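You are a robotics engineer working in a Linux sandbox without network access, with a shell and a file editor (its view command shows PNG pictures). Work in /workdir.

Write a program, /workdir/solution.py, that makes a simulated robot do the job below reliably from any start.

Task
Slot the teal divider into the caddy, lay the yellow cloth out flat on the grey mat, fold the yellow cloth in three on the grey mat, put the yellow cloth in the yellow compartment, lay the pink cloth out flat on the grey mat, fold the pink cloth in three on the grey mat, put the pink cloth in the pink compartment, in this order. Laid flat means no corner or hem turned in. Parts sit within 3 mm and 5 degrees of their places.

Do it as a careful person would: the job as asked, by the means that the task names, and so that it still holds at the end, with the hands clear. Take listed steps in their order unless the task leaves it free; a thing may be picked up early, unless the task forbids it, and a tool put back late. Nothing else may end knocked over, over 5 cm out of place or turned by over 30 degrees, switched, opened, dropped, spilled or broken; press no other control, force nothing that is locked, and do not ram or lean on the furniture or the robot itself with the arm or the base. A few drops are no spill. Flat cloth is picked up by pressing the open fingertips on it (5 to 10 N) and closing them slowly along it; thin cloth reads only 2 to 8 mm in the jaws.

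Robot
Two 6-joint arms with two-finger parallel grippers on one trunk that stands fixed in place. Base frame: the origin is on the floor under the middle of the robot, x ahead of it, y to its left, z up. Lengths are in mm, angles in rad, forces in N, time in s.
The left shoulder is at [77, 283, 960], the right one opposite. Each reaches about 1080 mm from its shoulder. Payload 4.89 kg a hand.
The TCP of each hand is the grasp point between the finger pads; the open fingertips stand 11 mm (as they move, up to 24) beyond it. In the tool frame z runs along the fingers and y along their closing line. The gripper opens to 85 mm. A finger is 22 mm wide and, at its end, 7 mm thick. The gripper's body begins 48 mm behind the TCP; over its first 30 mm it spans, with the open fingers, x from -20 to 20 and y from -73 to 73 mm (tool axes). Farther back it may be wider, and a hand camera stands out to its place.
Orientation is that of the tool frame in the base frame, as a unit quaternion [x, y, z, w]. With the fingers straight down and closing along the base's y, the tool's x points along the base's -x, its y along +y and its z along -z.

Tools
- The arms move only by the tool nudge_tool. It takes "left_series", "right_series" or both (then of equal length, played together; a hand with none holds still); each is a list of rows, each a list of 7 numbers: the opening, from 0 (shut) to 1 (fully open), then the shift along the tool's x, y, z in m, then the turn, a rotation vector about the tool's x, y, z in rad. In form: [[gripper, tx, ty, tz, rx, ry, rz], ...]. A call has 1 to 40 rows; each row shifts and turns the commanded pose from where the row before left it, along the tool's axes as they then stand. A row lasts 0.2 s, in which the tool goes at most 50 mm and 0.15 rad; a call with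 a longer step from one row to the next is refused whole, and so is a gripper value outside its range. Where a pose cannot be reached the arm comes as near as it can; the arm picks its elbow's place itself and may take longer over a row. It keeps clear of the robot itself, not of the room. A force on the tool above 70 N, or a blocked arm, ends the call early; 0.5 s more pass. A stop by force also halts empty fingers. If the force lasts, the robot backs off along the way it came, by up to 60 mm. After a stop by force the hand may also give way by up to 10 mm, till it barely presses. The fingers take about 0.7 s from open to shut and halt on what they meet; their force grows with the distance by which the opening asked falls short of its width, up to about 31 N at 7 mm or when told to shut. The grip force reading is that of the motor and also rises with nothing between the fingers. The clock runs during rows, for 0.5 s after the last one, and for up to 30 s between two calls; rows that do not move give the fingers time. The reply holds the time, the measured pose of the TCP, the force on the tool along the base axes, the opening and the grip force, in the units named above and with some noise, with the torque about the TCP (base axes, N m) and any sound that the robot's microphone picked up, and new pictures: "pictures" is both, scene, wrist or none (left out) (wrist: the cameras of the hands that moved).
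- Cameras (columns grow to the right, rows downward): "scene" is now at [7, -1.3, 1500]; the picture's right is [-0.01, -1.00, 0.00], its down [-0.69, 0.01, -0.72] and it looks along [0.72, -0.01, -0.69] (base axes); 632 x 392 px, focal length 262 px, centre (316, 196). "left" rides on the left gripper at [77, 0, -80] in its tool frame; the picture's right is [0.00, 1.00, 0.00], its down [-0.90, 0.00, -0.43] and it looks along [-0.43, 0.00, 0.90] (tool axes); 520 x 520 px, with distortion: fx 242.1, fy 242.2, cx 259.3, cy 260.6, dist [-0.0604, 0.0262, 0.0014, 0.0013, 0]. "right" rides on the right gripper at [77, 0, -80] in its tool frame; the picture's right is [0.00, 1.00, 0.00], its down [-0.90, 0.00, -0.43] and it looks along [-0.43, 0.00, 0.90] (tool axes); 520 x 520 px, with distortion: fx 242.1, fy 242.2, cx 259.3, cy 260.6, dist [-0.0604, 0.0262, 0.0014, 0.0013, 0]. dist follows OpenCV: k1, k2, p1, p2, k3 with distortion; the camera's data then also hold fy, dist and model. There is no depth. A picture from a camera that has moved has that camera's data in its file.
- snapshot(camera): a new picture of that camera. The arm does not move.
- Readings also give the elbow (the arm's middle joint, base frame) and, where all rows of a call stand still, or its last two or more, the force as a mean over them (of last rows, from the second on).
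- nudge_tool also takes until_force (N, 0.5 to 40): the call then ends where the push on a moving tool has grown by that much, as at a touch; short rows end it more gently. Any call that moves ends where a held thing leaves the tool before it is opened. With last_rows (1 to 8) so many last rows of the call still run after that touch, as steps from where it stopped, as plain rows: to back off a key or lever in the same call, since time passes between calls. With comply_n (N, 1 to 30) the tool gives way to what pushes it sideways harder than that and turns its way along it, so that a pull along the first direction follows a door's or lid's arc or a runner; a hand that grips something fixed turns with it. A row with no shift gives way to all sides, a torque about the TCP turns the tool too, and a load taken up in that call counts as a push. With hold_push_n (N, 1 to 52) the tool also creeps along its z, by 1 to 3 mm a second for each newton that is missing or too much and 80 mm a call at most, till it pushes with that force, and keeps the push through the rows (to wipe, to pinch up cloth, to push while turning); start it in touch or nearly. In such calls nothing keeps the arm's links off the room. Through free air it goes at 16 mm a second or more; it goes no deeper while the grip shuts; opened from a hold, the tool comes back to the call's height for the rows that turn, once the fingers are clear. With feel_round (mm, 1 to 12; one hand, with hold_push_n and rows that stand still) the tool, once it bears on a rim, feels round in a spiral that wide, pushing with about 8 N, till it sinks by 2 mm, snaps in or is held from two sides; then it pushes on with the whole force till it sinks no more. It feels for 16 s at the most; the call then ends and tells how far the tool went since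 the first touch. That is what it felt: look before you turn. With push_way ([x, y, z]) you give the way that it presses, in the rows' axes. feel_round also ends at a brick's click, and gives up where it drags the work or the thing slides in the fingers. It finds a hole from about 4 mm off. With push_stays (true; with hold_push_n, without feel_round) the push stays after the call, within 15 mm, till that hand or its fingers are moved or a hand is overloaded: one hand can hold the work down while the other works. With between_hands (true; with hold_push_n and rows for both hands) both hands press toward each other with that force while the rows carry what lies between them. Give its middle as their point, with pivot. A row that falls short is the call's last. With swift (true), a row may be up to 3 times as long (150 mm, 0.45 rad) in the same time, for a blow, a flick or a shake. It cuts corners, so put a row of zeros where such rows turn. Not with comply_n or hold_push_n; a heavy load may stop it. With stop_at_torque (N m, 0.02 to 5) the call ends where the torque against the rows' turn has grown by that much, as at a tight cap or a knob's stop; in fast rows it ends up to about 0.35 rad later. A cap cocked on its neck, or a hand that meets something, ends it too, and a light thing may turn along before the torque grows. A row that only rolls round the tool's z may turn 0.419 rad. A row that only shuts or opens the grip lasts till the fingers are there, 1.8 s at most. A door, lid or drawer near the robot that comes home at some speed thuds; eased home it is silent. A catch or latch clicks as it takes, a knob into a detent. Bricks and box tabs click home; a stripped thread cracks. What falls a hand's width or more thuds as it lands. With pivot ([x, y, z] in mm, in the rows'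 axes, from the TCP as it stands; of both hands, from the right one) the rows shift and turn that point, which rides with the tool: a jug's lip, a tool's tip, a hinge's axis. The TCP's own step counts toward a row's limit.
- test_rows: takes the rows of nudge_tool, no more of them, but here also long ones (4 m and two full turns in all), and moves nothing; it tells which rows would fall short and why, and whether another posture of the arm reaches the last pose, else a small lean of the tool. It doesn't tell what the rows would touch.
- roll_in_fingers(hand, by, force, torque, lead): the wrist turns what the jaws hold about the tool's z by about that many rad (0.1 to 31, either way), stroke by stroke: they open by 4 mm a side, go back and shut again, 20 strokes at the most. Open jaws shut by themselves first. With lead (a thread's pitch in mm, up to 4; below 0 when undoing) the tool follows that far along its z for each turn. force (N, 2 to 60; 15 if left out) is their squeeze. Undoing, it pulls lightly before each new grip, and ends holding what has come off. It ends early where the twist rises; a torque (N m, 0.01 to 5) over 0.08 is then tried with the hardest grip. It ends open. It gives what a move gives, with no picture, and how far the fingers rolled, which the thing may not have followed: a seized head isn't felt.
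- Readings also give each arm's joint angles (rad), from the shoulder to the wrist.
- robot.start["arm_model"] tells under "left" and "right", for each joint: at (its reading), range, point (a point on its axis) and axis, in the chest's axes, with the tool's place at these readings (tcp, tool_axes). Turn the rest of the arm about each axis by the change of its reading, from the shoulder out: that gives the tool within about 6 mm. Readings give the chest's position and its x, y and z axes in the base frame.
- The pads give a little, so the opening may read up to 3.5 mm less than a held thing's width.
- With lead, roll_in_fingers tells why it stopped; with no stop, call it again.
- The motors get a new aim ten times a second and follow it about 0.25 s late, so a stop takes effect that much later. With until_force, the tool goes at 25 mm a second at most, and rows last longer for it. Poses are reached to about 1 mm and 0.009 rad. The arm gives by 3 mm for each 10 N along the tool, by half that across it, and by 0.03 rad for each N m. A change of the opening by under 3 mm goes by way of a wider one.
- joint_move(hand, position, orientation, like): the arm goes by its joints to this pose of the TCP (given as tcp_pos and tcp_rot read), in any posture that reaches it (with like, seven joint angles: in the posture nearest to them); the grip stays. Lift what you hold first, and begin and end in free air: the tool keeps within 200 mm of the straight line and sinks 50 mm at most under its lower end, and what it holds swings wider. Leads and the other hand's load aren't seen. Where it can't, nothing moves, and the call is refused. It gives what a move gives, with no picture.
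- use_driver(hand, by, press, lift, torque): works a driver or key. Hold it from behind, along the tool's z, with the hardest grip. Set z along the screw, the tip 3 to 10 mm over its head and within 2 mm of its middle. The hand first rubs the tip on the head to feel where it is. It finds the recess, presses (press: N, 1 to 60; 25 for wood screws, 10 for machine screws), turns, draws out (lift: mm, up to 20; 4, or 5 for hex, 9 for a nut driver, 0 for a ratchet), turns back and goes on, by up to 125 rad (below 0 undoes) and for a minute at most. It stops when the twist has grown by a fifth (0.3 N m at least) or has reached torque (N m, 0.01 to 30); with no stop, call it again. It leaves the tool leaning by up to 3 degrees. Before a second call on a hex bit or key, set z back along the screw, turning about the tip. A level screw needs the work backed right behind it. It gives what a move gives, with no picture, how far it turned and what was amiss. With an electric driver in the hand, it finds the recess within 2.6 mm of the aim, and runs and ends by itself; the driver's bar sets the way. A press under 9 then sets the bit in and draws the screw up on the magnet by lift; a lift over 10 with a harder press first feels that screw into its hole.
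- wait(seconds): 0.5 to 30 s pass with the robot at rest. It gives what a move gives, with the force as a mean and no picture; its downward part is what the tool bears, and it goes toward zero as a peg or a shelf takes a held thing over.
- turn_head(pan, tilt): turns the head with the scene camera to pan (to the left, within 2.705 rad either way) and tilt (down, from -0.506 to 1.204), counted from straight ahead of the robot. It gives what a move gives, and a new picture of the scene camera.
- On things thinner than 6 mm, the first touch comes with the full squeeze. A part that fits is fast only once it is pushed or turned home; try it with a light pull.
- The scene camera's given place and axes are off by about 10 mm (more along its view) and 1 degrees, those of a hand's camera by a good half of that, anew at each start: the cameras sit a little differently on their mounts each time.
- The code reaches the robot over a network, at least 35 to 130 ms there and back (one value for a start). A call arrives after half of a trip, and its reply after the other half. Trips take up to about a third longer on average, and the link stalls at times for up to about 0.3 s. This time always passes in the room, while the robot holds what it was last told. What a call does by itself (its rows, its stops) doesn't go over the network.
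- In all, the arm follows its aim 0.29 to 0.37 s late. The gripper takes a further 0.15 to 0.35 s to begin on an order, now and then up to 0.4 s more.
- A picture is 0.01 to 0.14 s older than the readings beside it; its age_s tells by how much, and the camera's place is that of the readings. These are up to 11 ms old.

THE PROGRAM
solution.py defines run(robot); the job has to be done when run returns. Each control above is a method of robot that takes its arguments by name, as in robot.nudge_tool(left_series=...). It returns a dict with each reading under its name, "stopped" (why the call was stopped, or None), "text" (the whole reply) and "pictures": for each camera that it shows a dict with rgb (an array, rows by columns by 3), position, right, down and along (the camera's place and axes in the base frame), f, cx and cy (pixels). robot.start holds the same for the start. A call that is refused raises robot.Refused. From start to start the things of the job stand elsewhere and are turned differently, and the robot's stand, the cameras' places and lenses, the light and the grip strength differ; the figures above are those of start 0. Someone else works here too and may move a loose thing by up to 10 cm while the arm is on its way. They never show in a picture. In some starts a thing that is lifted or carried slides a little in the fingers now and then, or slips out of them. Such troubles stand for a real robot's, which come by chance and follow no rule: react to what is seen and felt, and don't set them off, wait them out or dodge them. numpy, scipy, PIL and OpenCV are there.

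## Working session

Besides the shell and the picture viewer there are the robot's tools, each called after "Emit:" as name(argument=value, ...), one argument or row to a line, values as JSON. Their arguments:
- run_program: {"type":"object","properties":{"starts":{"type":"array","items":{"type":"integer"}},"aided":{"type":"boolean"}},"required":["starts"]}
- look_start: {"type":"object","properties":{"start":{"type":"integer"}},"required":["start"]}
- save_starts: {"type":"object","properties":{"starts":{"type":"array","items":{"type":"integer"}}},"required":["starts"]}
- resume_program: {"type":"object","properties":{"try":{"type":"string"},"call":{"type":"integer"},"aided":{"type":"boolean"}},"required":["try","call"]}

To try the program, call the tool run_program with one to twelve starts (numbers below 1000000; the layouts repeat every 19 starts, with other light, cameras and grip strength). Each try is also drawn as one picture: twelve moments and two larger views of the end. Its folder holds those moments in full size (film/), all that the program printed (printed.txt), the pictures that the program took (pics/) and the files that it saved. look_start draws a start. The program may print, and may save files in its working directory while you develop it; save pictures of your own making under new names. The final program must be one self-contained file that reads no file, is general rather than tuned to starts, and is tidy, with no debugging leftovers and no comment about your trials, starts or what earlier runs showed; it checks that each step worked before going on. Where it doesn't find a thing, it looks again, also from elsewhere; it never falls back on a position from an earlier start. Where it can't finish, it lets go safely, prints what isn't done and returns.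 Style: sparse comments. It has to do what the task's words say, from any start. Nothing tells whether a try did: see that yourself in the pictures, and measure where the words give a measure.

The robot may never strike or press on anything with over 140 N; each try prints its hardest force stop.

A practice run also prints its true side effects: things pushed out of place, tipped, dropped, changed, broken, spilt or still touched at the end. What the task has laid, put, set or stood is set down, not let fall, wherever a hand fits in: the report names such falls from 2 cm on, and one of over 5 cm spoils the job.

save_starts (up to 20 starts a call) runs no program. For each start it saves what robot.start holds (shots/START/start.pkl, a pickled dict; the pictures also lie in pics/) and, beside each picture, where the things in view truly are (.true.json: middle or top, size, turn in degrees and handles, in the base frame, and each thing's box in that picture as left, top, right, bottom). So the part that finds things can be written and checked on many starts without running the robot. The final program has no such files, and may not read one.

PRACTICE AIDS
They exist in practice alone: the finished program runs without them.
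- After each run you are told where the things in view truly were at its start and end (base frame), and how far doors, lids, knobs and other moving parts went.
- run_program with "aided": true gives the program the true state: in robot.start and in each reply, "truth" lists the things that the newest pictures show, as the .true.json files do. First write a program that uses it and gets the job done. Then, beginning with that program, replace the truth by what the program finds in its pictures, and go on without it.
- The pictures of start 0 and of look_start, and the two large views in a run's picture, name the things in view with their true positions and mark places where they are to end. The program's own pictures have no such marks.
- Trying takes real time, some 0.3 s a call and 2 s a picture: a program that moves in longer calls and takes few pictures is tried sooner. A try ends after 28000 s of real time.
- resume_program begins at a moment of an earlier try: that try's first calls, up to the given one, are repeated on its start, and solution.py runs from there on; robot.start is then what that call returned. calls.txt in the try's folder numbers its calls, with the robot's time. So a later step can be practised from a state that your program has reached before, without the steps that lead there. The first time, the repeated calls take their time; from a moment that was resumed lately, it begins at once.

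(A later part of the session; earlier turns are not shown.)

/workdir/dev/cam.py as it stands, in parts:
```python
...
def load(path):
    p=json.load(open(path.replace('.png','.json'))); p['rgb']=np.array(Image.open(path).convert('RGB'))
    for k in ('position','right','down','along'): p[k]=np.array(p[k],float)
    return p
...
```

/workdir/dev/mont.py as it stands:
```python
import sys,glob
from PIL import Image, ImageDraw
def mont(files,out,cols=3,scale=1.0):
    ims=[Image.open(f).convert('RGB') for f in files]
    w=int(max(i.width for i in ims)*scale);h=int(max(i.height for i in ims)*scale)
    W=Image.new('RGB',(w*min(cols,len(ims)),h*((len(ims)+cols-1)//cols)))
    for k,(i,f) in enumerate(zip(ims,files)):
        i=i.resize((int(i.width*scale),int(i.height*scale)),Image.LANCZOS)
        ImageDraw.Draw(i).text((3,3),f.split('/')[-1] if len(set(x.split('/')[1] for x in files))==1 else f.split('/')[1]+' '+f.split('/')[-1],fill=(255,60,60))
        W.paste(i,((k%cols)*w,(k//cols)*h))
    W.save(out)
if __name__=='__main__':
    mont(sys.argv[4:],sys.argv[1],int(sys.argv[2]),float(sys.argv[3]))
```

```bash
cd /workdir && tail -20 dev/p2_motion.py | head -1 >/dev/null; sed -n 85,125p dev/p3_divider.py
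```

```text
        return None

    def find_caddy(self):
        found = self.search(lambda view: rough_caddy(view, self.mat.centre), ((-60, -300), (-60, 0), (80, -200)))
        if found is None:
            raise Failed('the caddy was not found')
        self.caddy, self.yellow_side = found

    def measure_caddy(self):
        """Averages two looks from either side of the slot."""
        fits = []
        for attempt in range(7):
            if self.caddy is None or (attempt == 4 and not fits):
                self.find_caddy()
            place = self.caddy.point(-25, 40 if attempt % 2 else -40, 270 + 30 * (attempt // 2))
            self.arms.travel(right=camera_at(place, self.caddy.yaw, 12))
            view = self.arms.look('right')
            self.caddy, self.yellow_side = rough_caddy(view, self.mat.centre) or (self.caddy, self.yellow_side)
            fit = fit_caddy(view, self.caddy, self.yellow_side)
            if fit is None:
                continue
            self.caddy = fit
            fits.append(fit)
            if len(fits) > 1 and np.linalg.norm(fit.centre - fits[-2].centre) < 3:
                self.caddy = Frame((fit.centre + fits[-2].centre) / 2, (fit.yaw + fits[-2].yaw) / 2)
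                return
        raise Failed('the caddy could not be measured')

    def caddy_unmoved(self):
        fit = fit_caddy(self.arms.look('right'), self.caddy, self.yellow_side, 0)
        if fit is None:
            return False
        off = self.caddy.local(fit.centre)
        return abs(off[0]) < 4 and abs(off[1]) < 1.5 and abs(fit.yaw - self.caddy.yaw) < 0.5


# ---------------------------------------------------------------- the divider

class Divider:
    REST_HEIGHT = 26.5  # of the standing board's middle over the mat
    RIM = 35.0  # of the caddy over its floor
```

```bash
cd /workdir && sed -n 1,300p dev/p4_cloth.py
```

```text
# ---------------------------------------------------------------- the cloths

class Pincher:
    """Pinches, carries, lays down and draws cloth with one hand or both."""
    HELD = 0.8  # least opening that counts as cloth in the jaws
    PRESS = 9.0

    def __init__(self, arms):
        self.arms = arms

    def pose(self, h, point, yaw, gap, lean=(0, 0, 0)):
        """Keeps the closing line level; to reach far, the hand leans about that line and turns a little."""
        options = []
        for turn in (0, -15, 15, -30, 30, -45, 45):
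            way = heading(yaw + turn)
            pose = self.arms.tips_at(h, point, yaw + turn, gap, lean, way * np.sign(way @ self.arms.outward(h, point)))
            options.append((np.linalg.norm(pose.lean) + 0.35 * abs(turn), pose))
        return min(options, key=lambda o: o[0])[1]

    def hover(self, poses):
        arms = self.arms
        arms.rise(poses, min(p.pos[2] for p in poses.values()) + 70)
        arms.travel(**{h: [p.moved(110 * UP), p.moved(55 * UP)] for h, p in poses.items()})
        arms.settle(*poses)

    def press(self, hands, force, rows=10):
        self.arms.go(**{h: [self.arms.aim[h]] * rows for h in hands}, hold_push_n=force)

    def touch(self, poses, force, rows=10):
        """Sets the fingertips down; False if one of them met something above the cloth."""
        arms = self.arms
        arms.go(**{h: p.moved(4 * UP) for h, p in poses.items()}, step=12, until_force=4)
        self.press(poses, force, rows)
        heights = [arms.measured(h).tip[2] - p.tip[2] for h, p in poses.items()]
        log('  touch', np.array(heights), [(arms.force(h).round(1), arms.now[h + '_ft_torque']) for h in poses])
        return max(heights) < 14

    def slide_finger(self, h, way, gaps):
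        """Way points that move only the finger on the side `way`, while the other one stands still."""
        pose = self.arms.aim[h]
        line = pose.rot.apply([0, 1, 0])
        line = line * np.sign(line @ way)
        return [p.moved(line * (p.gap - pose.gap) / 2) for p in gripping(pose, gaps)]

    def gather(self, ways):
        """Shuts the pressing jaws from the side `ways`."""
        paths = {h: self.slide_finger(h, way, [*np.arange(self.arms.aim[h].gap - 4, 0, -4), 0, 0, 0]) for h, way in ways.items()}
        self.arms.go(**paths, hold_push_n=self.PRESS)

    def regather(self, ways):
        """Lets go and gathers anew a little aside."""
        arms = self.arms
        eased = {h: arms.aim[h].but(gap=20) for h in ways}
        anew = {h: eased[h].but(gap=32).moved(3 * UP + 8 * way - 10 * SIDE[h] * left_of(way)) for h, way in ways.items()}
        arms.go(**{h: gripping(p, [20] * 3) + [p.moved(30 * UP)] for h, p in eased.items()}, step=10)
        arms.go(**{h: [p.moved(25 * UP)] * 3 for h, p in anew.items()})
        self.touch(anew, self.PRESS)
        self.gather(ways)

    def rock(self, ways):
        """Eases the jaws and tips them before they shut again, which lets the layers settle."""
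        arms, paths = self.arms, {}
        for h, way in ways.items():
            pose, gap = arms.aim[h], arms.width(h) + 6
            tipped = arms.tips_at(h, pose.tip + 2 * UP, pose.yaw, 0, pose.lean + 25 * way)
            paths[h] = gripping(pose, [gap] * 3) + gripping(tipped, [gap] + [0] * 5) + [pose]
        arms.go(**paths)

    def squeeze(self, ways):
        self.arms.go(**{h: gripping(self.arms.aim[h], [0] * 6) for h in ways})

    def pinch(self, poses, ways, thickest=np.inf):
        """Takes up the cloth under the fingertips; a hand that misses tries further in."""
        arms, todo = self.arms, dict(poses)
        for _ in range(3):
            if not self.touch(todo, self.PRESS):
                break
            self.gather({h: ways[h] for h in todo})
            log('  shut', [(h, arms.width(h)) for h in todo])
            for remedy in (self.squeeze, self.regather, self.squeeze, self.rock, self.rock):
                wads = {h: ways[h] for h in todo if arms.width(h) > thickest}  # jaws kept apart don't hold every layer
                if wads:
                    remedy(wads)
                    log('NOTE', remedy.__name__, [arms.width(h) for h in wads])
            arms.go(**{h: arms.aim[h].moved(10 * UP) for h in todo}, step=10)
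            log('  pinched', [(h, arms.width(h)) for h in todo])
            todo = {h: p.moved(-5 * ways[h]) for h, p in todo.items() if arms.width(h) < self.HELD + 0.5}
            if not todo:
                for h in poses:
                    arms.holding[h] = self.HELD
                return True
            arms.go(**{h: [p.moved(16 * UP)] * 3 for h, p in todo.items()})
        self.let_go(poses, 40)
        return False

    def let_go(self, hands, gap):
        arms = self.arms
        for h in hands:
            arms.holding[h] = None
        arms.go(**{h: [arms.aim[h].but(gap=gap)] * 3 for h in hands})
        arms.go(**{h: arms.aim[h].moved(70 * UP) for h in hands}, step=25)

    def smooth_out(self, ways, gap, shifts):
        """Presses the pinches down, opens them toward `ways` and draws the cloth on by `shifts`."""
        arms = self.arms
        for h in ways:
            arms.holding[h] = None
        self.press(ways, 5, 6)
        arms.go(**{h: self.slide_finger(h, way, [*np.arange(5, gap, 5), gap, gap]) for h, way in ways.items()}, hold_push_n=5)
        if max(np.linalg.norm(s) for s in shifts.values()) > 1:
            arms.go(**{h: arms.aim[h].moved(s) for h, s in shifts.items()}, step=6, hold_push_n=3)
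        arms.go(**{h: arms.aim[h].moved(70 * UP) for h in ways}, step=25)

    def draw(self, points, shifts, yaw):
        """Pins the cloth with shut fingertips and draws it along."""
        arms = self.arms
        poses = {h: arms.tips_at(h, p, yaw - 90 * SIDE[h]) for h, p in points.items()}
        self.hover(poses)
        if self.touch(poses, 3, 8):
            arms.go(**{h: arms.aim[h].moved(s) for h, s in shifts.items()}, step=8, hold_push_n=3)
        arms.go(**{h: arms.aim[h].moved(70 * UP) for h in points}, step=25)


class Cloth:
    GAP = 30.0
    HEM = 12.0  # of cloth left outside a pinch at an edge

    def __init__(self, table, name):
        self.table, self.arms, self.name = table, table.arms, name
        self.fingers = Pincher(self.arms)
        self.mat = table.mat
        self.place = None
        self.failed_lays = self.lifts = 0

    def on_mat(self, point, margin=0.0):
        return bool((abs(self.mat.local(point)) < MAT_SIDE / 2 - margin).all())

    def find(self):
        table = self.table
        sheet = table.search(lambda view: find_sheet(view, self.name, self.mat.centre, np.array([420, 520]),
                                                     self.mat.z + 10, table.caddy, 2.5), ((0, 0), (0, 250), (150, 100)))
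        if sheet is None and not (self.lifts and self.take_out()):
            raise Failed(f'the {self.name} cloth was not found')
        self.place = sheet.middle if sheet else self.mat.centre

    def look(self):
        """The cloth as the nearer hand's camera sees it from above."""
        arms, mat = self.arms, self.mat
        for attempt in range(6):
            if self.place is None:
                self.find()
            h = 'left' if self.place[1] > mat.centre[1] + 90 else 'right'
            z = mat.z + (1 if self.on_mat(self.place) else 8)
            aside = Pose(at(self.place, mat.z + 220) + [-60, -330 * SIDE[h], 0], arms.aim[OTHER[h]].yaw)
            arms.rise(HANDS, mat.z + 100)
            arms.travel(**{h: camera_on(at(self.place, z), 0, 370, 5), OTHER[h]: aside})
            sheet = find_sheet(arms.look(h), self.name, self.place, 260, z, self.table.caddy)
            if sheet is None:
                self.place = None
                continue
            centred = np.linalg.norm(at(sheet.middle - self.place, 0)) < 55 + 15 * attempt
            self.place = sheet.middle
            if centred:
                show(self, sheet)
                return sheet
        raise Failed(f'the {self.name} cloth could not be seen')

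    def unmoved(self, sheet, h):
        """Whether the outline under this hand still lies where it was seen."""
        plan = Plan(self.arms.look(h), self.arms.aim[h].tip, 60, sheet.plan.z, 2.0)
        differs = coloured(plan.rgb, self.name) != (sheet.covers(plan.grid) > 0.5)
        log('  unmoved', differs[tones(plan.rgb)[2] > 0.25].mean())
        return differs[tones(plan.rgb)[2] > 0.25].mean() < 0.3

    def is_flat(self, sheet, slack):
        """Slack, from 0 to 1, allows for the creases that much handling leaves."""
        return (np.sqrt(sheet.area) > (0.975 - 0.012 * slack) * CLOTH and sheet.sides().min() > (0.96 - 0.01 * slack) * CLOTH
                and all(sheet.corner_angle(*c) < 116 + 9 * slack and self.on_mat(sheet.corner(*c), 4) for c in CORNERS))

    def take(self, sheet, poses, ways, **options):
        """Pinches at these poses; notes the line between the hands and how they are turned against it."""
        arms = self.arms
        self.fingers.hover(poses)
        if not self.unmoved(sheet, 'right') or not self.fingers.pinch(poses, ways, **options):
            return False
        a, b = (arms.aim[h].tip for h in HANDS)
        self.line, self.span = Frame(at((a + b) / 2, self.mat.z), wrap(bearing(a - b) - 90)), np.linalg.norm(at(a - b, 0))
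        return True

    def splay(self, h, frame):
        """The lean that keeps the nearer wrist back where one hand works behind the other."""
        inward = -SIDE[h] * frame.v
        return 40 * max(inward[0] - 0.3, 0) * inward

    def held_at(self, frame, u, z, lean=0.0, apart=0.0):
        """The hands' poses with the held line across a frame; the fingers lean along its u, or the wrists apart."""
        return {h: self.arms.tips_at(h, frame.point(u, SIDE[h] * self.span / 2, z), frame.yaw + self.turn[h], 0,
                                     (lean + apart * (-25 if h == 'left' else 12)) * frame.u + (1 - apart) * self.splay(h, frame))
                for h in HANDS}

    def follow(self, path, **options):
        return self.arms.go(**{h: [poses[h] for poses in path] for h in HANDS}, **options)

    def carry(self, frame, end, path, **options):
        """Moves the held line through (advance, height, lean of the fingers ahead) points toward this end of a frame."""
        return self.follow([self.held_at(frame, end * u, z, end * lean) for u, z, lean in path], **options)

    def edge_poses(self, sheet, end):
        """Pinches across the edge at its two corners, with both fingertips on the cloth and clear of a tub's walls."""
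        corners = {h: sheet.corner(end, SIDE[h]) for h in HANDS}
        edge = Frame(corners['right'], wrap(bearing(corners['left'] - corners['right']) - 90))
        walled = not self.on_mat(sheet.middle)
        poses = {}
        for h in HANDS:
            for more in range(0, 40, 2):
                point = corners[h] - end * (self.HEM + 4 * walled + self.GAP / 2) * edge.u - SIDE[h] * (15 + more) * edge.v
                pose = self.fingers.pose(h, at(point, self.mat.z + 2 + 2 * walled), edge.yaw - 90 * SIDE[h], self.GAP,
                                         (not walled) * self.splay(h, edge))
                pads = [point + pose.rot.apply([x, y * (self.GAP / 2 + 3), 0]) for x in (-7, 7) for y in (-1, 1)]
                room = sheet.size[1] / 2 - abs(sheet.frame.local(point)[1])
                needed = 23 + 0.55 * np.linalg.norm(pose.lean) + 0.25 * abs(wrap(pose.yaw - sheet.frame.yaw + 90, 180))
                if sheet.covers(pads).min() > 0.5 and room >= walled * needed:
                    break
            poses[h] = pose
            log('  take', h, corners[h], more, pose.yaw, pose.lean)
        return poses, edge

    def best_edge(self, sheet, shun):
        """The edge within reach that is most like a hem with its two corners, as (sheet turned to it, end)."""
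        turns = range(-135, 136, 15) if self.on_mat(sheet.middle) else [0]
        options = []
        for turned in (sheet.turned(sheet.frame.yaw + turn) for turn in turns):
            for end in (-1, 1):
                a, b = (turned.corner(end, SIDE[h]) for h in HANDS)
                yaw = wrap(bearing(a - b) - 90)
                askew = abs(yaw - bearing(a + b))  # of the edge to the robot, as the arms must not cross
                lean = max(np.linalg.norm(self.arms.tips_at(h, corner, 0).lean) for h, corner in zip(HANDS, (a, b)))
                merit = (np.mean([turned.squareness(end, side) for side in (-1, 1)]) - abs(turned.edge_length(end) - CLOTH) / 200
                         - abs(yaw - turned.frame.yaw) / 300 - askew / 2000 - 0.3 * (end * heading(yaw) @ shun > 0.7))
                options.append((merit - (lean > 55) - (askew > 92), turned, end))
        return max(options, key=lambda o: o[0])[1:]

    def string_out(self, h, pose, way):
        """Picks the cloth up with one hand and draws it out on the mat; False if the pinch fails."""
        self.arms.park(OTHER[h])
        self.fingers.hover({h: pose})
        if not self.fingers.pinch({h: pose}, {h: way}):
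            return False
        log('NOTE string')
        self.put_back()
        return True

    def lay(self, sheet, end):
        """Lifts the cloth by an edge, pulls that taut and draws the cloth out over the mat."""
        arms, mat = self.arms, self.mat
        poses, edge = self.edge_poses(sheet, end)
        self.failed_lays += 1
        if arms.crowded(poses) or self.failed_lays % 3 == 0:
            h = min(HANDS, key=lambda h: np.linalg.norm(poses[h].lean))
            self.string_out(h, poses[h], end * edge.u)
            return False
        if not self.take(sheet, poses, {h: end * edge.u for h in HANDS}):
            return False
        self.turn = {h: poses[h].yaw - edge.yaw for h in HANDS}
        hang = CLOTH - self.HEM - self.GAP
        self.carry(self.line, end, [(-10, 50, 0), (-90, hang + 45, 0)], step=35)
        shares = np.linspace(0, 1, 2 + int(abs(self.line.yaw - mat.yaw) / 15))[1:]
        self.follow([self.held_at(self.line.toward(mat, t), -end * (90 + 60 * t), hang + 45) for t in shares], step=40)
        self.span = CLOTH
        self.carry(mat, end, [(-150, hang + 45, 0)], step=4, until_force=3)
        self.span = np.linalg.norm(arms.aim['left'].tip - arms.aim['right'].tip) - 4
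        log('  span', self.span, edge.yaw, end)
        last = 150 - self.HEM - self.GAP
        self.carry(mat, end, [(-150, hang + 5, 0), (-105, hang - 35, 22), (0, hang / 2, 45), (last - 30, 36, 45), (last - 5, 24, 45)], step=30)
        self.carry(mat, end, [(last - 9, 9, 32), (last - 13, 6, 0)], step=8)
        self.fingers.smooth_out({h: end * mat.u for h in HANDS}, 40, {h: 13 * end * mat.u + 3 * SIDE[h] * mat.v for h in HANDS})
        self.place, self.failed_lays = mat.point(20 * end, 0), 0
        return True

    def draw_edge(self, sheet, end):
        """Draws the two corners at this end apart and along the mat, which pulls the wrinkles out."""
        frame, mat = sheet.frame, self.mat
        points = {h: at(sheet.corner(end, SIDE[h]) - 13 * end * frame.u - 15 * SIDE[h] * frame.v, mat.z + 2) for h in HANDS}
        goals = {h: mat.point(147 if end > 0 else -134, SIDE[h] * (max(sheet.edge_length(end), CLOTH) / 2 - 14), 2) for h in HANDS}
        self.fingers.draw(points, {h: goals[h] - points[h] for h in HANDS}, frame.yaw)
        self.place = mat.point(25 * end, 0)

    def spread(self, sheet):
        """Lays the cloth out anew while it has folds, and draws it to and fro while it has only wrinkles."""
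        end, strokes, shun = 0, 0, np.zeros(3)
        for tries in range(40):
            if end <= 0 and self.is_flat(sheet, min(tries / 12, 1)):
                return sheet
            on_mat = self.on_mat(sheet.middle, 80)
            nearly = on_mat and np.sqrt(sheet.area) > 0.925 * CLOTH and sheet.sides().min() > 0.86 * CLOTH
            if end and nearly and strokes < 4 + (end > 0):
                end, strokes = -end, strokes + 1
                self.draw_edge(sheet, end)
```

```bash
cd /workdir && sed -n 300,560p dev/p4_cloth.py; cat dev/dbg.py
```

```text
                self.draw_edge(sheet, end)
            else:
                turned, best = self.best_edge(sheet, shun)
                end, strokes = best * self.lay(turned, best), 0
                shun = on_mat * best * (self.mat if end else turned.frame).u
            sheet = self.look()
        raise Failed(f'the {self.name} cloth could not be laid flat')

    def fold(self, sheet):
        """Pinches the near crease and lays it on the far edge, so that three panels lie on each other."""
        arms, fingers, frame = self.arms, self.fingers, sheet.frame
        poses, goals, gap = {}, {}, 36
        for h in HANDS:
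            near, far = (sheet.corner(end, SIDE[h]) for end in (-1, 1))
            point = near + (far - near) / 3 - 2 * frame.u - 17 * SIDE[h] * frame.v
            for _ in range(20):
                if sheet.covers([point + 14 * SIDE[h] * frame.v + k * frame.u for k in (-20, 20)]).min() > 0.5:
                    break
                point = point - 2 * SIDE[h] * frame.v
            poses[h] = fingers.pose(h, at(point, self.mat.z + 2), frame.yaw - 90 * SIDE[h], gap)
            goals[h] = frame.point(frame.local(far)[0] - gap / 2, frame.local(point)[1] + SIDE[h])
        if not self.take(sheet, poses, {h: -frame.u for h in HANDS}):
            return False
        starts = {h: at(arms.aim[h].tip, frame.z) for h in HANDS}
        self.follow([{h: arms.tips_at(h, starts[h] + share * (goals[h] - starts[h]) + z * UP, poses[h].yaw, 0,
                                      -36 * lean * frame.u, frame.u) for h in HANDS}
                     for share, z, lean in ((0.06, 24, 0), (0.25, 52, 0), (0.5, 62, 0.2), (0.78, 46, 0.6), (1, 12, 1))], step=12)
        log('  folded', [arms.aim[h].lean for h in HANDS])
        arms.holding = {h: None for h in HANDS}
        self.follow([{h: arms.aim[h].but(gap=g).moved(UP * g / 3) for h in HANDS} for g in (10, 20, 20, 20)])
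        self.follow([{h: arms.tips_at(h, arms.aim[h].tip + z * UP + u * frame.u, poses[h].yaw, 20, arms.aim[h].lean, frame.u) for h in HANDS}
                     for u, z in ((26, 5), (34, 60))], step=10)
        self.place = frame.point(80, 0)
        return True

    def is_folded(self, sheet):
        width = sheet.area / sheet.size[1]
        return (0.28 * CLOTH < width < 0.41 * CLOTH and sheet.size[0] < 0.45 * CLOTH and 0.93 * CLOTH < sheet.size[1] < 1.12 * CLOTH
                and all(self.on_mat(sheet.corner(*c)) for c in CORNERS))

    def compartment(self):
        """The compartment's floor, with u across it."""
        table = self.table
        side = table.yellow_side * (1 if self.name == 'yellow' else -1)
        return Frame(table.caddy.point(0, 65 * side), table.caddy.yaw + 90)

    def take_strip(self, sheet):
        """Pushes the lower crease and the upper hem together into the jaws, near both ends of the folded cloth."""
        frame, poses = sheet.frame, {}
        outline = frame.local(sheet.outline)
        gap, clear = (37, 41, 34)[self.lifts % 3], 3
        self.lifts += 1
        for h in HANDS:
            v = SIDE[h] * 110
            u = outline[abs(outline[:, 1] - v) < 11, 0].min()
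            poses[h] = self.arms.tips_at(h, at(frame.point(u - clear + gap / 2, v), self.mat.z + 3), frame.yaw - 90, gap, 7 * frame.u)
        self.turn = {h: -90 for h in HANDS}
        self.drop = sheet.area / sheet.size[1] + clear - gap
        return self.take(sheet, poses, {h: -frame.u for h in HANDS}, thickest=6.5)

    def hanging_length(self):
        """How far the cloth hangs down between the hands, as the head's camera sees it."""
        a, b = (self.arms.aim[h].tip for h in HANDS)
        view = self.arms.look('scene')
        seen = coloured(view.sample(np.linspace(a, b, 40)[None, 4:-4] - np.arange(-40, 280, 4)[:, None, None] * UP), self.name)
        curtain(view, a, b)
        return 4 * (seen.mean(1) > 0.2).sum()

    def compartment_below(self, goal):
        """Whether the right camera sees the floor's far outer corner where it is expected."""
        view = self.arms.look('right')
        shares = [[coloured(view.sample(np.linspace(goal.point(*a), goal.point(*b), 20)[None]), self.name).mean()
                   for a, b in (((-60 + d, 0), (-60 + d, -120)), ((-45, -147 + d), (-10, -147 + d)))] for d in (12, -12)]
        log('  below', shares)
        return min(shares[0]) > 0.7 and max(shares[1]) < 0.3

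    def turning(self, goal, z):
        """The way from above the mat to above the compartment; the left hand leans aside to make room."""
        return [self.held_at(self.line.toward(goal, k / 5), 42, z, 0, min(k / 3, 1)) for k in range(6)]

    def held_in(self, goal, u, z):
        """Poses within the compartment; where the left hand has to lean far, it stays back and above the divider."""
        for back in range(0, 80, 4):
            left = self.held_at(goal, u + back, z, 0, 1)['left']
            lean = np.linalg.norm(left.lean)
            if lean < 52:
                break
        least = goal.z + 9 + 1.4 * max(lean - 27, 0)
        return {'left': left.moved(UP * max(least - left.tip[2], 0)), 'right': self.held_at(goal, u, z, 0, 1)['right']}

    def store(self, sheet):
        """Carries the folded cloth hanging from its long side and lays it down across the compartment."""
        arms, goal = self.arms, self.compartment()
        if not self.take_strip(sheet):
            return False
        self.span += 2
        self.carry(self.line, 1, [(6, 26, 0), (36, 60, 0), (42, 190, 0)], step=15)
        length = self.hanging_length()
        log('  hanging', length, self.drop)
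        if length > CLOTH / 2:
            self.put_back()
            return False
        way = self.turning(goal, 140)
        arrived = self.follow(way, step=25) or (not arms.now['stopped'] and self.follow(way[-1:], step=12))
        log('  carried', arrived, [arms.width(h) for h in HANDS], arms.aim['left'].lean)
        if not arrived or not self.compartment_below(goal):
            self.follow(way[::-1], step=25)
            self.put_back(CLOTH / 3)
            return False
        path = [self.held_in(goal, u, z) for u, z in ((47, self.drop + 33), (19, 44), (38 - self.drop, 9))]
        self.follow(path[:1], step=15)
        self.follow(path[1:], step=8, until_force=4)
        log('  lowered', arms.aim['left'].lean,
            [goal.local(arms.measured(h).tip).round().tolist() + [round(arms.measured(h).tip[2] - goal.z)] for h in HANDS])
        self.release('right', goal)
        arms.go(right=arms.tips_at('right', goal.point(-130, -110, 200), arms.aim['right'].yaw, 14), step=30)
        arms.go(left=arms.tips_at('left', arms.aim['left'].tip, arms.aim['left'].yaw), until_force=5)
        log('  upright', arms.aim['left'].lean)
        self.release('left', goal)
        arms.go(left=arms.in_reach('left', arms.aim['left'].moved(150 * goal.u + 40 * UP)), step=30)
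        return True

    def release(self, h, goal):
        """Opens the leading finger and leaves upward past the pinched cloth, so that this falls ahead."""
        arms = self.arms
        arms.holding[h], gap = None, arms.width(h) + 11.5
        arms.go(**{h: self.fingers.slide_finger(h, -goal.u, [gap - 7, gap, gap, gap])})
        pose = arms.aim[h]
        arms.go(**{h: [arms.tips_at(h, pose.tip - 12 * goal.u + z * UP, pose.yaw, gap, pose.lean) for z in (30, 90)]}, step=12)

    def put_back(self, length=CLOTH):
        """Draws whatever hangs from the hands out over the mat and lets go."""
        arms, mat = self.arms, self.mat
        hands = [h for h in HANDS if arms.holding[h] is not None]
        self.place = None
        try:
            arms.park(*set(HANDS) - set(hands))
            if len(hands) == 2:
                self.carry(mat, -1, [(-length / 2 - 10, max(length, 130), 0), (length / 2 - 10, 10, 0)], step=25)
            elif hands:
                h, = hands
                arms.rise(hands, mat.z + 400)
                arms.go(**{h: [arms.tips_at(h, mat.point(u, 0, z), arms.aim[h].yaw) for u, z in ((150, 380), (150, 310), (-130, 10))]}, step=25)
        except Slipped:
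            return self.put_back()
        if hands:
            self.fingers.smooth_out({h: -mat.u for h in hands}, 40, {h: 0 * UP for h in hands})
            self.place = mat.centre

    def recover(self):
        """After a slip, the other hand sets its corner down again, or else lays out what it has lifted."""
        arms, mat = self.arms, self.mat
        low = [h for h in HANDS if arms.holding[h] is not None and arms.aim[h].tip[2] < mat.z + 75
               and mat.local(arms.aim[h].tip)[1] > -MAT_SIDE / 2]
        if low:
            log('NOTE set down')
            arms.holding = {h: None for h in HANDS}
            arms.go(**{h: arms.aim[h].moved((mat.z + 12 - arms.aim[h].tip[2]) * UP) for h in low}, step=10, until_force=3)
            self.fingers.let_go(low, 24)
        else:
            self.put_back()

    def view_caddy(self, must_find=True):
        """A picture of the caddy from above, which also updates where it stands."""
        arms, table = self.arms, self.table
        for _ in range(3):
            arms.rise(HANDS, self.mat.z + 110)
            arms.travel(left=Pose(self.mat.point(-60, 150, 250), arms.aim['left'].yaw))
            arms.travel(right=camera_at(table.caddy.point(-25, 0, 300), table.caddy.yaw, 12))
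            view = arms.look('right')
            found = rough_caddy(view, self.mat.centre)
            if found is not None:
                fit = fit_caddy(view, *found)
                log('  caddy', table.caddy.local(found[0].centre), fit and table.caddy.local(fit.centre))
                shift = np.linalg.norm(found[0].centre - table.caddy.centre)
                table.caddy = fit or found[0]
                if shift < 25:
                    return view
            elif must_find:
                table.find_caddy()
            else:
                return view
        raise Failed('the caddy could not be seen')

    def floor_shades(self, view):
        """The log brightness all over the compartment's floor."""
        goal = self.compartment()
        u, v = np.meshgrid(np.arange(-52, 53, 2.0), np.arange(-140, 141, 2.0))
        rgb = view.sample(goal.point(0, 0, 5) + u[..., None] * goal.u + v[..., None] * goal.v)
        return cv2.blur(np.log(rgb.mean(-1) + 0.02), (3, 3))

    def is_stored(self, empty):
        """Whether the cloth lies wholly in its compartment; one that hangs over a wall is taken out again."""
        view = self.view_caddy(must_find=False)
        goal = self.compartment()
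        change = np.ptp(np.percentile(self.floor_shades(view) - empty, (5, 95)))
        plan = Plan(view, goal.centre, 230, goal.z + Divider.RIM, 2.0)
        outside = blobs(coloured(plan.rgb, self.name) & (abs(goal.local(plan.grid)) > [66, 155]).any(-1), 50, 2)
        picture(Plan(view, goal.centre, 260, goal.z + 5), 'caddy')
        log('STORED', change, [4 * int(b.sum()) for b in outside], [(Frame(goal.centre, goal.yaw - 90).local(t['corners']).round().astype(int).tolist(), t['top_z'] - 743) for t in self.arms.truth if t['name'] == self.name + ' cloth'])
        self.place = None
        if change > 0.16 and outside:
            self.take_out()
        return change > 0.16 and not outside

    def take_out(self):
        goal = self.compartment()
        return any(self.string_out('right', self.fingers.pose('right', goal.point(0, v, 3), goal.yaw, self.GAP), goal.v)
                   for v in (-90, 0, 90))

    def put_away(self):
        folded = False
        for _ in range(30):
            try:
                empty = self.floor_shades(self.view_caddy()) if folded else None
                sheet = self.look()
                if not (folded and self.is_folded(sheet)):
                    folded = self.fold(self.spread(sheet))
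                elif self.store(sheet) and self.is_stored(empty):
                    return
            except Slipped:
                self.recover()
        raise Failed(f'the {self.name} cloth could not be folded and put away')


# ---------------------------------------------------------------- the job

def clear_hands(arms, table):
    """Sets down on the mat whatever is still held, and parks the hands."""
    held = [h for h in HANDS if arms.holding[h] is not None]
    if held:
        arms.holding.update({h: -np.inf for h in held})
        arms.rise(held, table.mat.z + 160)
        arms.park(*set(HANDS) - set(held))
        arms.travel(**{h: Pose(table.mat.point(0, 100 * SIDE[h], 160), 0, -40 * SIDE[h] * table.mat.v) for h in held})
        arms.set_down({h: arms.aim[h].moved(-140 * UP) for h in held})
    arms.park(*HANDS)


def run(robot):
    arms, table = Arms(robot), None
    _ARMS.append(arms)
    steps = {'slot the divider into the caddy': lambda: Divider(table).slot_in(),
             'lay out, fold and store the yellow cloth': lambda: Cloth(table, 'yellow').put_away(),
             'lay out, fold and store the pink cloth': lambda: Cloth(table, 'pink').put_away()}
    try:
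        table = Table(arms)
        for step in list(steps):
            steps[step]()
            del steps[step]
    except (Failed, robot.Refused) as reason:
        log('FAILED', reason)
        print(f'Stopped: {reason}. Not done: {"; ".join(steps)}.')
    clear_hands(arms, table)

np.set_printoptions(precision=2, suppress=True, linewidth=220)
_LOG = []
_ARMS = []


def log(*a):
    t = _ARMS[0].now.get('time_s', 0) if _ARMS else 0
    with open('log.txt', 'a') as f:
        print('%6.1f' % t, *[round(float(x), 2) if isinstance(x, (float, np.floating)) else x for x in a], file=f)


def truth(arms, name):
    t = [t for t in arms.robot.snapshot(camera='scene').get('truth', []) if name + ' cloth' == t['name']]
    if t:
        c = np.array(t[0].get('corners', np.zeros((4, 3))))
        log('truth', t[0]['centre'], c.astype(int).tolist(), 'top', t[0].get('top_z'), 'sides', np.linalg.norm(c - np.roll(c, 1, 0), axis=1).round())


def oblique(arms, mat, yaw=90):
    arms.rise(HANDS, mat.z + 110)
    arms.travel(left=Pose(mat.point(0, 330, 260)), right=camera_on(mat.point(0, 0, 0), yaw, 330, 58))
    arms.look('right')

_LAYOUTS = [(760,-25,792,311),(660,-75,685,230),(760,-125,798,194),(710,25,797,307),(610,-75,644,258),(660,25,696,342),(660,-25,748,296),(710,-25,827,280),(610,-75,726,243),(710,-25,750,277),(660,25,762,319),(660,25,703,317),(710,75,774,375),(660,-25,734,298),(710,-75,722,210),(660,75,688,382),(610,-75,704,250),(760,25,791,314),(660,-75,779,207)]


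def layout(robot):
    t = {t['name']: t.get('top') or t.get('centre') for t in robot.start['truth']}
    c = (np.array(t['yellow cloth'][:2]) + t['pink cloth'][:2]) / 2
    return int(np.argmin(np.linalg.norm(np.array(_LAYOUTS) - (t['grey mat'][:2] + list(c)), axis=1)))


def thing(reply, name):
    return [t for t in reply['truth'] if t['name'] == name][0]


_N = [0]


def picture(plan, tag):
    _N[0] += 1
    cv2.imwrite('top%02d_%s.png' % (_N[0], tag), np.clip(plan.rgb * 215, 0, 255).astype(np.uint8).transpose(1, 0, 2)[::-1, ::-1, ::-1])


def show(cloth, sheet):
    picture(sheet.plan, cloth.name)
    k = [(e, s) for e in (-1, 1) for s in (-1, 1)]
    log('SHEET', _N[0], cloth.mat.local(sheet.frame.centre).round(), round(sheet.frame.yaw), 'size', sheet.size.round(), 'side', round(np.sqrt(sheet.area)),
        'ang', [round(sheet.corner_angle(*c)) for c in CORNERS], 'sides', sheet.sides().round(),
        'top', [(t.get('top_z', 0) - 743, [round(np.linalg.norm(np.array(t['corners'])[:, :2] - sheet.corner(*c)[:2], axis=1).min()) for c in CORNERS])
                for t in getattr(cloth.arms, 'truth', []) if t['name'] == cloth.name + ' cloth' and len(t.get('corners', [])) == 4])


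def _look(self, camera):
    reply = self.robot.snapshot(camera=camera)
    self.truth = reply.get('truth') or []
    return View(reply['pictures'][camera], self.mount[camera], self.white[camera])


Arms.look = _look


def in_caddy(cloth):
    arms, goal = cloth.arms, cloth.compartment()
    arms.rise(HANDS, goal.z + 110)
    arms.travel(left=arms.parking('left'))
    arms.travel(right=camera_on(goal.centre, 0, 330, 5))
    picture(Plan(arms.look('right'), goal.centre, 260, goal.z + 5), 'caddy')
    log('CADDY', [(Frame(goal.centre, goal.yaw - 90).local(t['corners']).round().astype(int).tolist(), t['top_z'] - 743) for t in arms.truth if t['name'] == cloth.name + ' cloth'])


def curtain(view, a, b):
    _N[0] += 1
    u, z = np.meshgrid(np.arange(-260, 260.), np.arange(-260, 260.))
    rgb = view.sample((a + b) / 2 + u[..., None] * unit(b - a) - (z[..., None] + 80) * UP)
    cv2.imwrite('top%02d_curtain.png' % _N[0], np.clip(rgb * 215, 0, 255).astype(np.uint8)[..., ::-1])


def state(div):
    arms = div.arms
    aim, tool = arms.aim['right'], arms.measured('right')
    t = {t['name']: t for t in arms.robot.snapshot(camera='left').get('truth') or []}
    out = []
    for k, v in t.items():
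        if 'divider' in k or 'caddy' in k:
            out.append((k[:12], div.table.caddy.local(v.get('centre') or v.get('top')).round(1).tolist(), round((v.get('centre') or v.get('top'))[2], 1), v.get('yaw')))
    log('    lag', aim.pos - tool.pos, (aim.rot * tool.rot.inv()).as_rotvec() * 150, out)
```

```bash
cd /workdir && grep -E "lowered|upright|stopped|carried|STORED|hanging" runs/034_start116/log.txt; for d in runs/03[1-4]_start*; do s=${d##*start}; if [ $((s % 19)) -eq 2 ]; then echo $d; grep -E "lowered|STORED" $d/log.txt; fi; done; grep -h "lowered" runs/034_start*/log.txt; cat dev/mock.py | head -80
```

```text
 101.3    stopped: stopped in row 9 (right hand): the force on the tool changed by as much as was asked; the commanded pose now lies on the row's line, as far along as the tool got
 140.8    stopped: stopped in row 9 (left hand): the force on the tool changed by as much as was asked; the commanded pose now lies on the row's line, as far along as the tool got
 181.5    stopped: stopped in row 4 (left hand): the force on the tool changed by as much as was asked; the commanded pose now lies on the row's line, as far along as the tool got
 297.6   hanging 92 54.55
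 303.7   carried True [3.0, 2.8] [ -0.09 -25.     0.  ]
 310.1   lowered [  2.26 -28.24   0.  ] [[-17.0, 116.0, 13], [-15.0, -117.0, 8]]
 316.7   upright [ 14.08 -19.44   0.  ]
 327.4 STORED 0.3 [] [([[121, 30], [-141, 34], [-139, -32], [121, -28]], 32.0)]
 360.3    stopped: stopped in row 12 (right hand): the force on the tool changed by as much as was asked; the commanded pose now lies on the row's line, as far along as the tool got
 491.5   hanging 92 48.22
 498.1   carried True [2.3, 2.7] [ 13.96 -46.65   0.  ]
 502.6    stopped: stopped in row 7 (left hand): the force on the tool changed by as much as was asked; the commanded pose now lies on the row's line, as far along as the tool got
 502.6   lowered [ 13.85 -46.44   0.  ] [[42.0, 115.0, 48], [21.0, -117.0, 46]]
 509.2   upright [ 25.49 -38.29   0.  ]
 519.5 STORED 0.33 [] [([[114, 49], [-133, 55], [-137, 18], [92, -35]], 54.0)]
runs/031_start97
1214.9   lowered True True [  2.28 -28.22   0.  ] [[-8.0, 111.0, 11], [-11.0, -112.0, 9]]
1232.3 STORED 0.4 [2060] [([[78, 38], [-132, 107], [-142, 81], [55, -41]], 57.0)]
1862.2   lowered True True [  2.27 -28.22   0.  ] [[-11.0, 111.0, 9], [-9.0, -112.0, 7]]
1879.5 STORED 0.67 [1556] [([[149, 44], [-108, 52], [-121, -43], [114, -47]], 42.0)]
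runs/032_start97
runs/033_start97
runs/034_start116
 310.1   lowered [  2.26 -28.24   0.  ] [[-17.0, 116.0, 13], [-15.0, -117.0, 8]]
 327.4 STORED 0.3 [] [([[121, 30], [-141, 34], [-139, -32], [121, -28]], 32.0)]
 502.6   lowered [ 13.85 -46.44   0.  ] [[42.0, 115.0, 48], [21.0, -117.0, 46]]
 519.5 STORED 0.33 [] [([[114, 49], [-133, 55], [-137, 18], [92, -35]], 54.0)]
 291.9   lowered [  0.25 -25.     0.  ] [[-7.0, 113.0, 10], [-10.0, -111.0, 12]]
 538.2   lowered [  6.66 -34.02   0.  ] [[-5.0, 112.0, 23], [-5.0, -109.0, 14]]
 276.2   lowered [ -0.29 -25.     0.  ] [[-18.0, 112.0, 11], [-12.0, -112.0, 7]]
 448.2   lowered [  3.48 -32.     0.  ] [[-19.0, 109.0, 15], [-15.0, -111.0, 8]]
 310.1   lowered [  2.26 -28.24   0.  ] [[-17.0, 116.0, 13], [-15.0, -117.0, 8]]
 502.6   lowered [ 13.85 -46.44   0.  ] [[42.0, 115.0, 48], [21.0, -117.0, 46]]
 242.7   lowered [  0.09 -25.     0.  ] [[-15.0, 108.0, 9], [-14.0, -111.0, 9]]
 473.8   lowered [ -0.04 -25.     0.  ] [[-13.0, 110.0, 12], [-13.0, -113.0, 9]]
 320.4   lowered [  0. -25.   0.] [[-14.0, 118.0, 11], [-15.0, -117.0, 9]]
 499.7   lowered [ -0.26 -25.     0.  ] [[-13.0, 119.0, 10], [-15.0, -120.0, 7]]
 256.3   lowered [ -0.06 -25.     0.  ] [[-15.0, 116.0, 9], [-16.0, -116.0, 8]]
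 469.3   lowered [  1.85 -28.26   0.  ] [[-16.0, 112.0, 12], [-16.0, -110.0, 9]]
 269.8   lowered [  0.04 -25.     0.  ] [[-9.0, 117.0, 14], [-10.0, -117.0, 13]]
 444.6   lowered [  0.02 -25.     0.  ] [[-6.0, 119.0, 15], [-6.0, -117.0, 15]]
 265.9   lowered [  0.37 -25.     0.  ] [[-16.0, 122.0, 11], [-18.0, -122.0, 11]]
 517.3   lowered [  0.14 -25.     0.  ] [[-7.0, 112.0, 11], [-7.0, -114.0, 12]]
 839.4   lowered [ -0.3 -25.    0. ] [[-11.0, 109.0, 12], [-7.0, -111.0, 11]]
1063.3   lowered [ -0.29 -25.     0.  ] [[-13.0, 115.0, 9], [-12.0, -116.0, 5]]
 632.8   lowered [ -0.07 -25.     0.  ] [[-2.0, 117.0, 14], [-1.0, -113.0, 12]]
 810.1   lowered [ -0.1 -25.    0. ] [[-10.0, 115.0, 16], [-7.0, -117.0, 16]]
 279.9   lowered [  0.11 -25.     0.  ] [[-16.0, 111.0, 10], [-14.0, -111.0, 12]]
 320.0   lowered [ -0.37 -25.     0.  ] [[-9.0, 117.0, 11], [-10.0, -115.0, 12]]
# dry run of the cloth moves on an ideal robot: catches exceptions, reports reach and arm clearance
import sys,os,pickle
os.chdir('/tmp'); sys.path.insert(0,'/workdir/dev')
src=open('/workdir/solution.py').read(); exec(src)
import cam
caps=open('/workdir/dev/caps.py').read(); exec(caps[caps.index('def links'):caps.index("if __name__")])
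def log(*a): pass
def show(*a): pass
def in_caddy(*a): pass
def picture(*a): pass
def curtain(*a): pass
class Mock:
    class Refused(Exception): pass
    def __init__(s):
        s.start=pickle.load(open('/workdir/shots/0/start.pkl','rb')); s.now=dict(s.start); s.rec=[]
    def nudge_tool(s,**kw):
        rows={h:kw[h+'_series'] for h in HANDS if h+'_series' in kw}
        for i in range(len(next(iter(rows.values())))):
            for h,r in rows.items():
                g,*t=r[i]; R=Rot.from_quat(s.now[h+'_tcp_rot'])
                assert np.linalg.norm(t[:3])<0.0501 and np.linalg.norm(t[3:])<0.1501,(t,)
                s.now[h+'_tcp_pos']=(np.array(s.now[h+'_tcp_pos'])+R.apply(t[:3])*1000).tolist(); s.now[h+'_tcp_rot']=(R*Rot.from_rotvec(t[3:])).as_quat().tolist()
                s.now[h+'_grip_width']=max(g*85,2)
            s.rec.append({h:Pose.of(s.now[h+'_tcp_pos'],Rot.from_quat(s.now[h+'_tcp_rot']),0,s.now[h+'_grip_width']) for h in HANDS})
        return dict(s.now,stopped=None,time_s=0)
    def snapshot(s,camera): return s.start
    def turn_head(s,**k): return s.start
def rect(c,size,z=743):
    p=Plan.__new__(Plan); p.origin=np.array(c[:2],float)-260; p.res=1.; p.z=z; p.grid=p.world(np.stack(np.meshgrid(np.arange(520),np.arange(520)),-1))
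    m=np.zeros((520,520),bool); m[260-size[1]//2:260+size[1]//2,260-size[0]//2:260+size[0]//2]=1
    return Sheet(p,m)
def report(tag):
    rec=r.rec; r.rec=[]
    if not rec: return ''
    c=min((*clear(p['left'],p['right']),2*i,len(rec)) for i,p in enumerate(rec[::2])); sp=min(arms.spare_reach(h,p[h]) for p in rec for h in HANDS)
    far=max((p[h].pos-242*p[h].rot.apply(UP))[0] for p in rec for h in HANDS)
    return f"{tag}: clr {c[0]}{'' if c[0]>40 else c[1:]} reach {sp:.0f} wx {far-tab.mat.centre[0]:.0f} |"
Cloth.unmoved=lambda *a:True
if __name__=='__main__':
  for k in map(int,sys.argv[1:]):
    r=Mock(); arms=Arms(r); L=_LAYOUTS[k]; tab=Table.__new__(Table); tab.arms=arms
    tab.mat=Frame((*L[:2],741),0); tab.caddy=Frame((L[0]+5,L[1]-325,745),0); tab.yellow_side=1; out=[]
    for name in ('yellow','pink'):
        c=Cloth(tab,name); arms.park(*HANDS); r.rec=[]; m=tab.mat
        c.lay(rect((L[2]+(-90 if name=='yellow' else 88),L[3]),(190,186),749),1 if name=='yellow' else -1); out.append(report('lay'))
        if name=='pink':
            c.lay(rect(m.centre,(260,260)),1);c.lay(rect(m.centre,(260,260)),-1); c.draw_edge(rect(m.centre,(260,260)),1); c.draw_edge(rect(m.centre,(260,260)),-1); out.append(report('relay'))
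            for tn in (-90,90):
                for e in (-1,1):
                    s=rect(m.centre,(260,260)).turned(tn); mid=s.corner(e,1)+s.corner(e,-1)
                    if abs(tn-bearing(mid))<92:
                        arms.travel(right=camera_on(m.centre,0,370,5),left=Pose(m.point(-60,330,220),-90)); r.rec=[]; c.lay(s,e); out.append(report(f'side{tn},{e}'))
            c.fold(rect(m.point(-18,0),(260,260))); out.append(report('fold'))
        c.hanging_length=lambda:60; c.compartment_below=lambda g:True
        c.store(rect(m.point(68,0),(94,264))); out.append(report('store'))
    c.compartment_below=lambda g:False; c.store(rect(m.point(68,0),(94,264))); out.append(report('back'))
    arms.holding['left']=0.8; c.put_back(); out.append(report('one'))
    Cloth.hanging_length(c); Cloth.compartment_below(c,c.compartment()); c.is_folded(rect(m.point(68,0),(94,264))); c.best_edge(rect(m.centre,(260,260)),0*UP); c.lay(rect(m.centre,(130,130)),1); out.append(report('lump')); c.is_flat(rect(m.centre,(260,260)),1); arms.holding["left"]=0.8; c.recover(); c.take_out(); f=c.fingers; c.take_strip(rect(m.point(68,0),(94,264))); W={h:-m.u for h in HANDS}; arms.holding={h:None for h in HANDS}; r.rec=[]; f.squeeze(W); f.regather(W); f.rock(W); out.append(report("rem")); arms.holding["left"]=0.8; c.recover()
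    print(k,*out)
```

```bash
cd /workdir && python3 - <<'E'
import json,glob
for s in (0,2,12):
    for f in sorted(glob.glob(f'shots/{s}/pics/*scene*.true.json')+glob.glob(f'shots/{s}/*scene*.true.json')):
        d=json.load(open(f)); d=d if isinstance(d,list) else d.get('things',d)
        for t in d:
            if 'divider' in t['name']: print(s,{k:v for k,v in t.items()})
E
ls runs/034_start126/pics | head -40; grep -n "" runs/034_start126/log.txt | head -20; ls dev/e2[0-4].py; cat dev/e24.py | head -50
```

```text
0 {'name': 'caddy divider', 'centre': [1021.0, -112.0, 768.0], 'size': [298.0, 5.0, 45.0], 'yaw': -69.0, 'tilt': 0, 'foot_top_z': [746.0, 791.0], 'box': [308, 145, 367, 167]}
2 {'name': 'caddy divider', 'centre': [1006.0, -160.0, 768.0], 'size': [298.0, 5.0, 45.0], 'yaw': -91.0, 'tilt': 0, 'foot_top_z': [746.0, 791.0], 'box': [264, 143, 339, 161]}
12 {'name': 'caddy divider', 'centre': [958.0, 84.0, 768.0], 'size': [298.0, 5.0, 45.0], 'yaw': -84.0, 'tilt': 0, 'foot_top_z': [746.0, 791.0], 'box': [290, 143, 363, 154]}
000_left.json
000_left.png
000_right.json
000_right.png
000_scene.json
000_scene.png
002_scene.json
002_scene.png
003_scene.json
003_scene.png
005_left.json
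005_left.png
008_left.json
008_left.png
010_left.json
010_left.png
013_left.json
013_left.png
017_right.json
017_right.png
019_right.json
019_right.png
022_right.json
022_right.png
024_right.json
024_right.png
025_scene.json
025_scene.png
026_scene.json
026_scene.png
028_scene.json
028_scene.png
029_scene.json
029_scene.png
031_right.json
031_right.png
033_right.json
033_right.png
036_scene.json
036_scene.png
1:  15.6 calib left [ 0.39  0.01 -0.19] [-1.08 -1.79  1.58] [710.44  75.58 739.93] -0.09
2:  33.6 calib right [0.22 0.24 1.08] [ 2.66  1.26 -0.63] [709.79  73.95 740.95] -0.45
3:  42.8   fit_caddy [ 716.41 -250.46   -0.46  149.01    8.87] 0.12 [60, 20, 9, 45, 20, 20]
4:  44.4   fit_caddy [ 715.59 -250.88   -0.43  149.1     8.85] 0.09 [60, 20, 20, 56, 20, 13]
5:  52.5   standing [957.54  83.06 767.45] -84.85 299.35
6:  66.8 closed 4.9 [-0.15 -0.05  1.43] [0.02, 0.04, -0.02]
7:  73.4   fit_caddy [ 715.44 -251.23   -0.44  149.      8.9 ] 0.09 [33, 17, 30, 20]
8:  80.4 seen [-5.3   0.04  0.08] [-3.4   0.03 -0.  ] 26.22 296.04
9:  83.1 seen [-3.46  0.03  0.78] [-3.4   0.03 -0.  ] -6.58 296.22
10:  91.8 seen [-3.46  0.03  0.11] [-3.4   0.03 -0.  ] -15.74 296.54
11:  91.8 far [ 8.8  -6.95] [-0.3  0.4 -0.3] [0.03, -0.03, 0.08]
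12:  93.3 wall [-2.7 -0.6 -0.1] [0.01, -0.01, 0.01]
13: 101.9 seen [-2.59  0.02  0.02] [-3.4   0.03 -0.  ] -2.89 295.79
14: 101.9 near [-6.83 -9.71] [ 0.2 -1.5 -0.9] [-0.05, -0.02, -0.01]
15: 104.6    stopped: stopped in row 9 (right hand): the force on the tool changed by as much as was asked; the commanded pose now lies on the row's line, as far along as the tool got
16: 106.6 down [4.38 0.11 1.35] [5.43 0.25 8.91] [0.0, 0.11, 0.06]
17: 107.5 seated? [46.54 41.42]
18: 110.6 seated? [46.53 47.18]
19: 110.6 seated True
20: 119.8 SHEET 1 [-20. 305.] -2 size [192. 186.] side 171 ang [135, 90, 94, 86] sides [161. 173. 155. 183.] top [(46.0, [8, 5, 1, 1])]
dev/e20.py
dev/e21.py
dev/e22.py
dev/e23.py
dev/e24.py

FAR = 99


def run(robot):
    arms = Arms(robot); _ARMS.append(arms)
    table = Table(arms)
    table.caddy, table.yellow_side = Frame(table.mat.point(5, -325, 3), 0), 1
    look = Cloth.look

    def capped(self):
        if arms.now['time_s'] > 330:
            raise Failed('time')
        return look(self)
    Cloth.look = capped
    try:
        y = Cloth(table, 'yellow')
        sheet = y.look()
        poses, edge = y.edge_poses(sheet, -1)
        arms.park('left')
        y.fingers.hover({'right': poses['right']})
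        y.fingers.pinch({'right': poses['right']}, {'right': -edge.u})
        arms.rise(['right'], 1130)
        arms.go(right=[Pose(table.caddy.point(0, 0, z), 0, gap=0) for z in (385, 90)], step=30)
        y.fingers.let_go(['right'], 40)
        c = Cloth(table, 'pink')
        log('NOTE begin', arms.now['time_s'])
        while True:
            try:
                c.spread(c.look())
                log('NOTE flat', arms.now['time_s'])
                break
            except Slipped:
                c.recover()
    except (Failed, Slipped) as e:
        log('FAILED', e)
```

```bash
cd /workdir && ls runs/034_start126/pics | sed -n 41,70p | grep png; python3 dev/mont.py v/a.png 3 1 runs/034_start126/pics/0{38,39,40,41,42,43,44,45,46,47,48,49,50,51,52,53,54,55}_*.png 2>/dev/null; ls runs/034_start126/pics/0[3-5]*.png
```

```text
037_scene.png
039_right.png
042_right.png
050_right.png
055_left.png
058_left.png
061_left.png
065_left.png
070_left.png
073_left.png
076_scene.png
077_scene.png
079_left.png
083_right.png
103_right.png
runs/034_start126/pics/031_right.png
runs/034_start126/pics/033_right.png
runs/034_start126/pics/036_scene.png
runs/034_start126/pics/037_scene.png
runs/034_start126/pics/039_right.png
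runs/034_start126/pics/042_right.png
runs/034_start126/pics/050_right.png
runs/034_start126/pics/055_left.png
runs/034_start126/pics/058_left.png
```

```bash
cd /workdir && python3 dev/mont.py v/a.png 2 1.3 runs/034_start126/pics/0{39_right,42_right,50_right,55_left}.png
```

```text
(no output)
```

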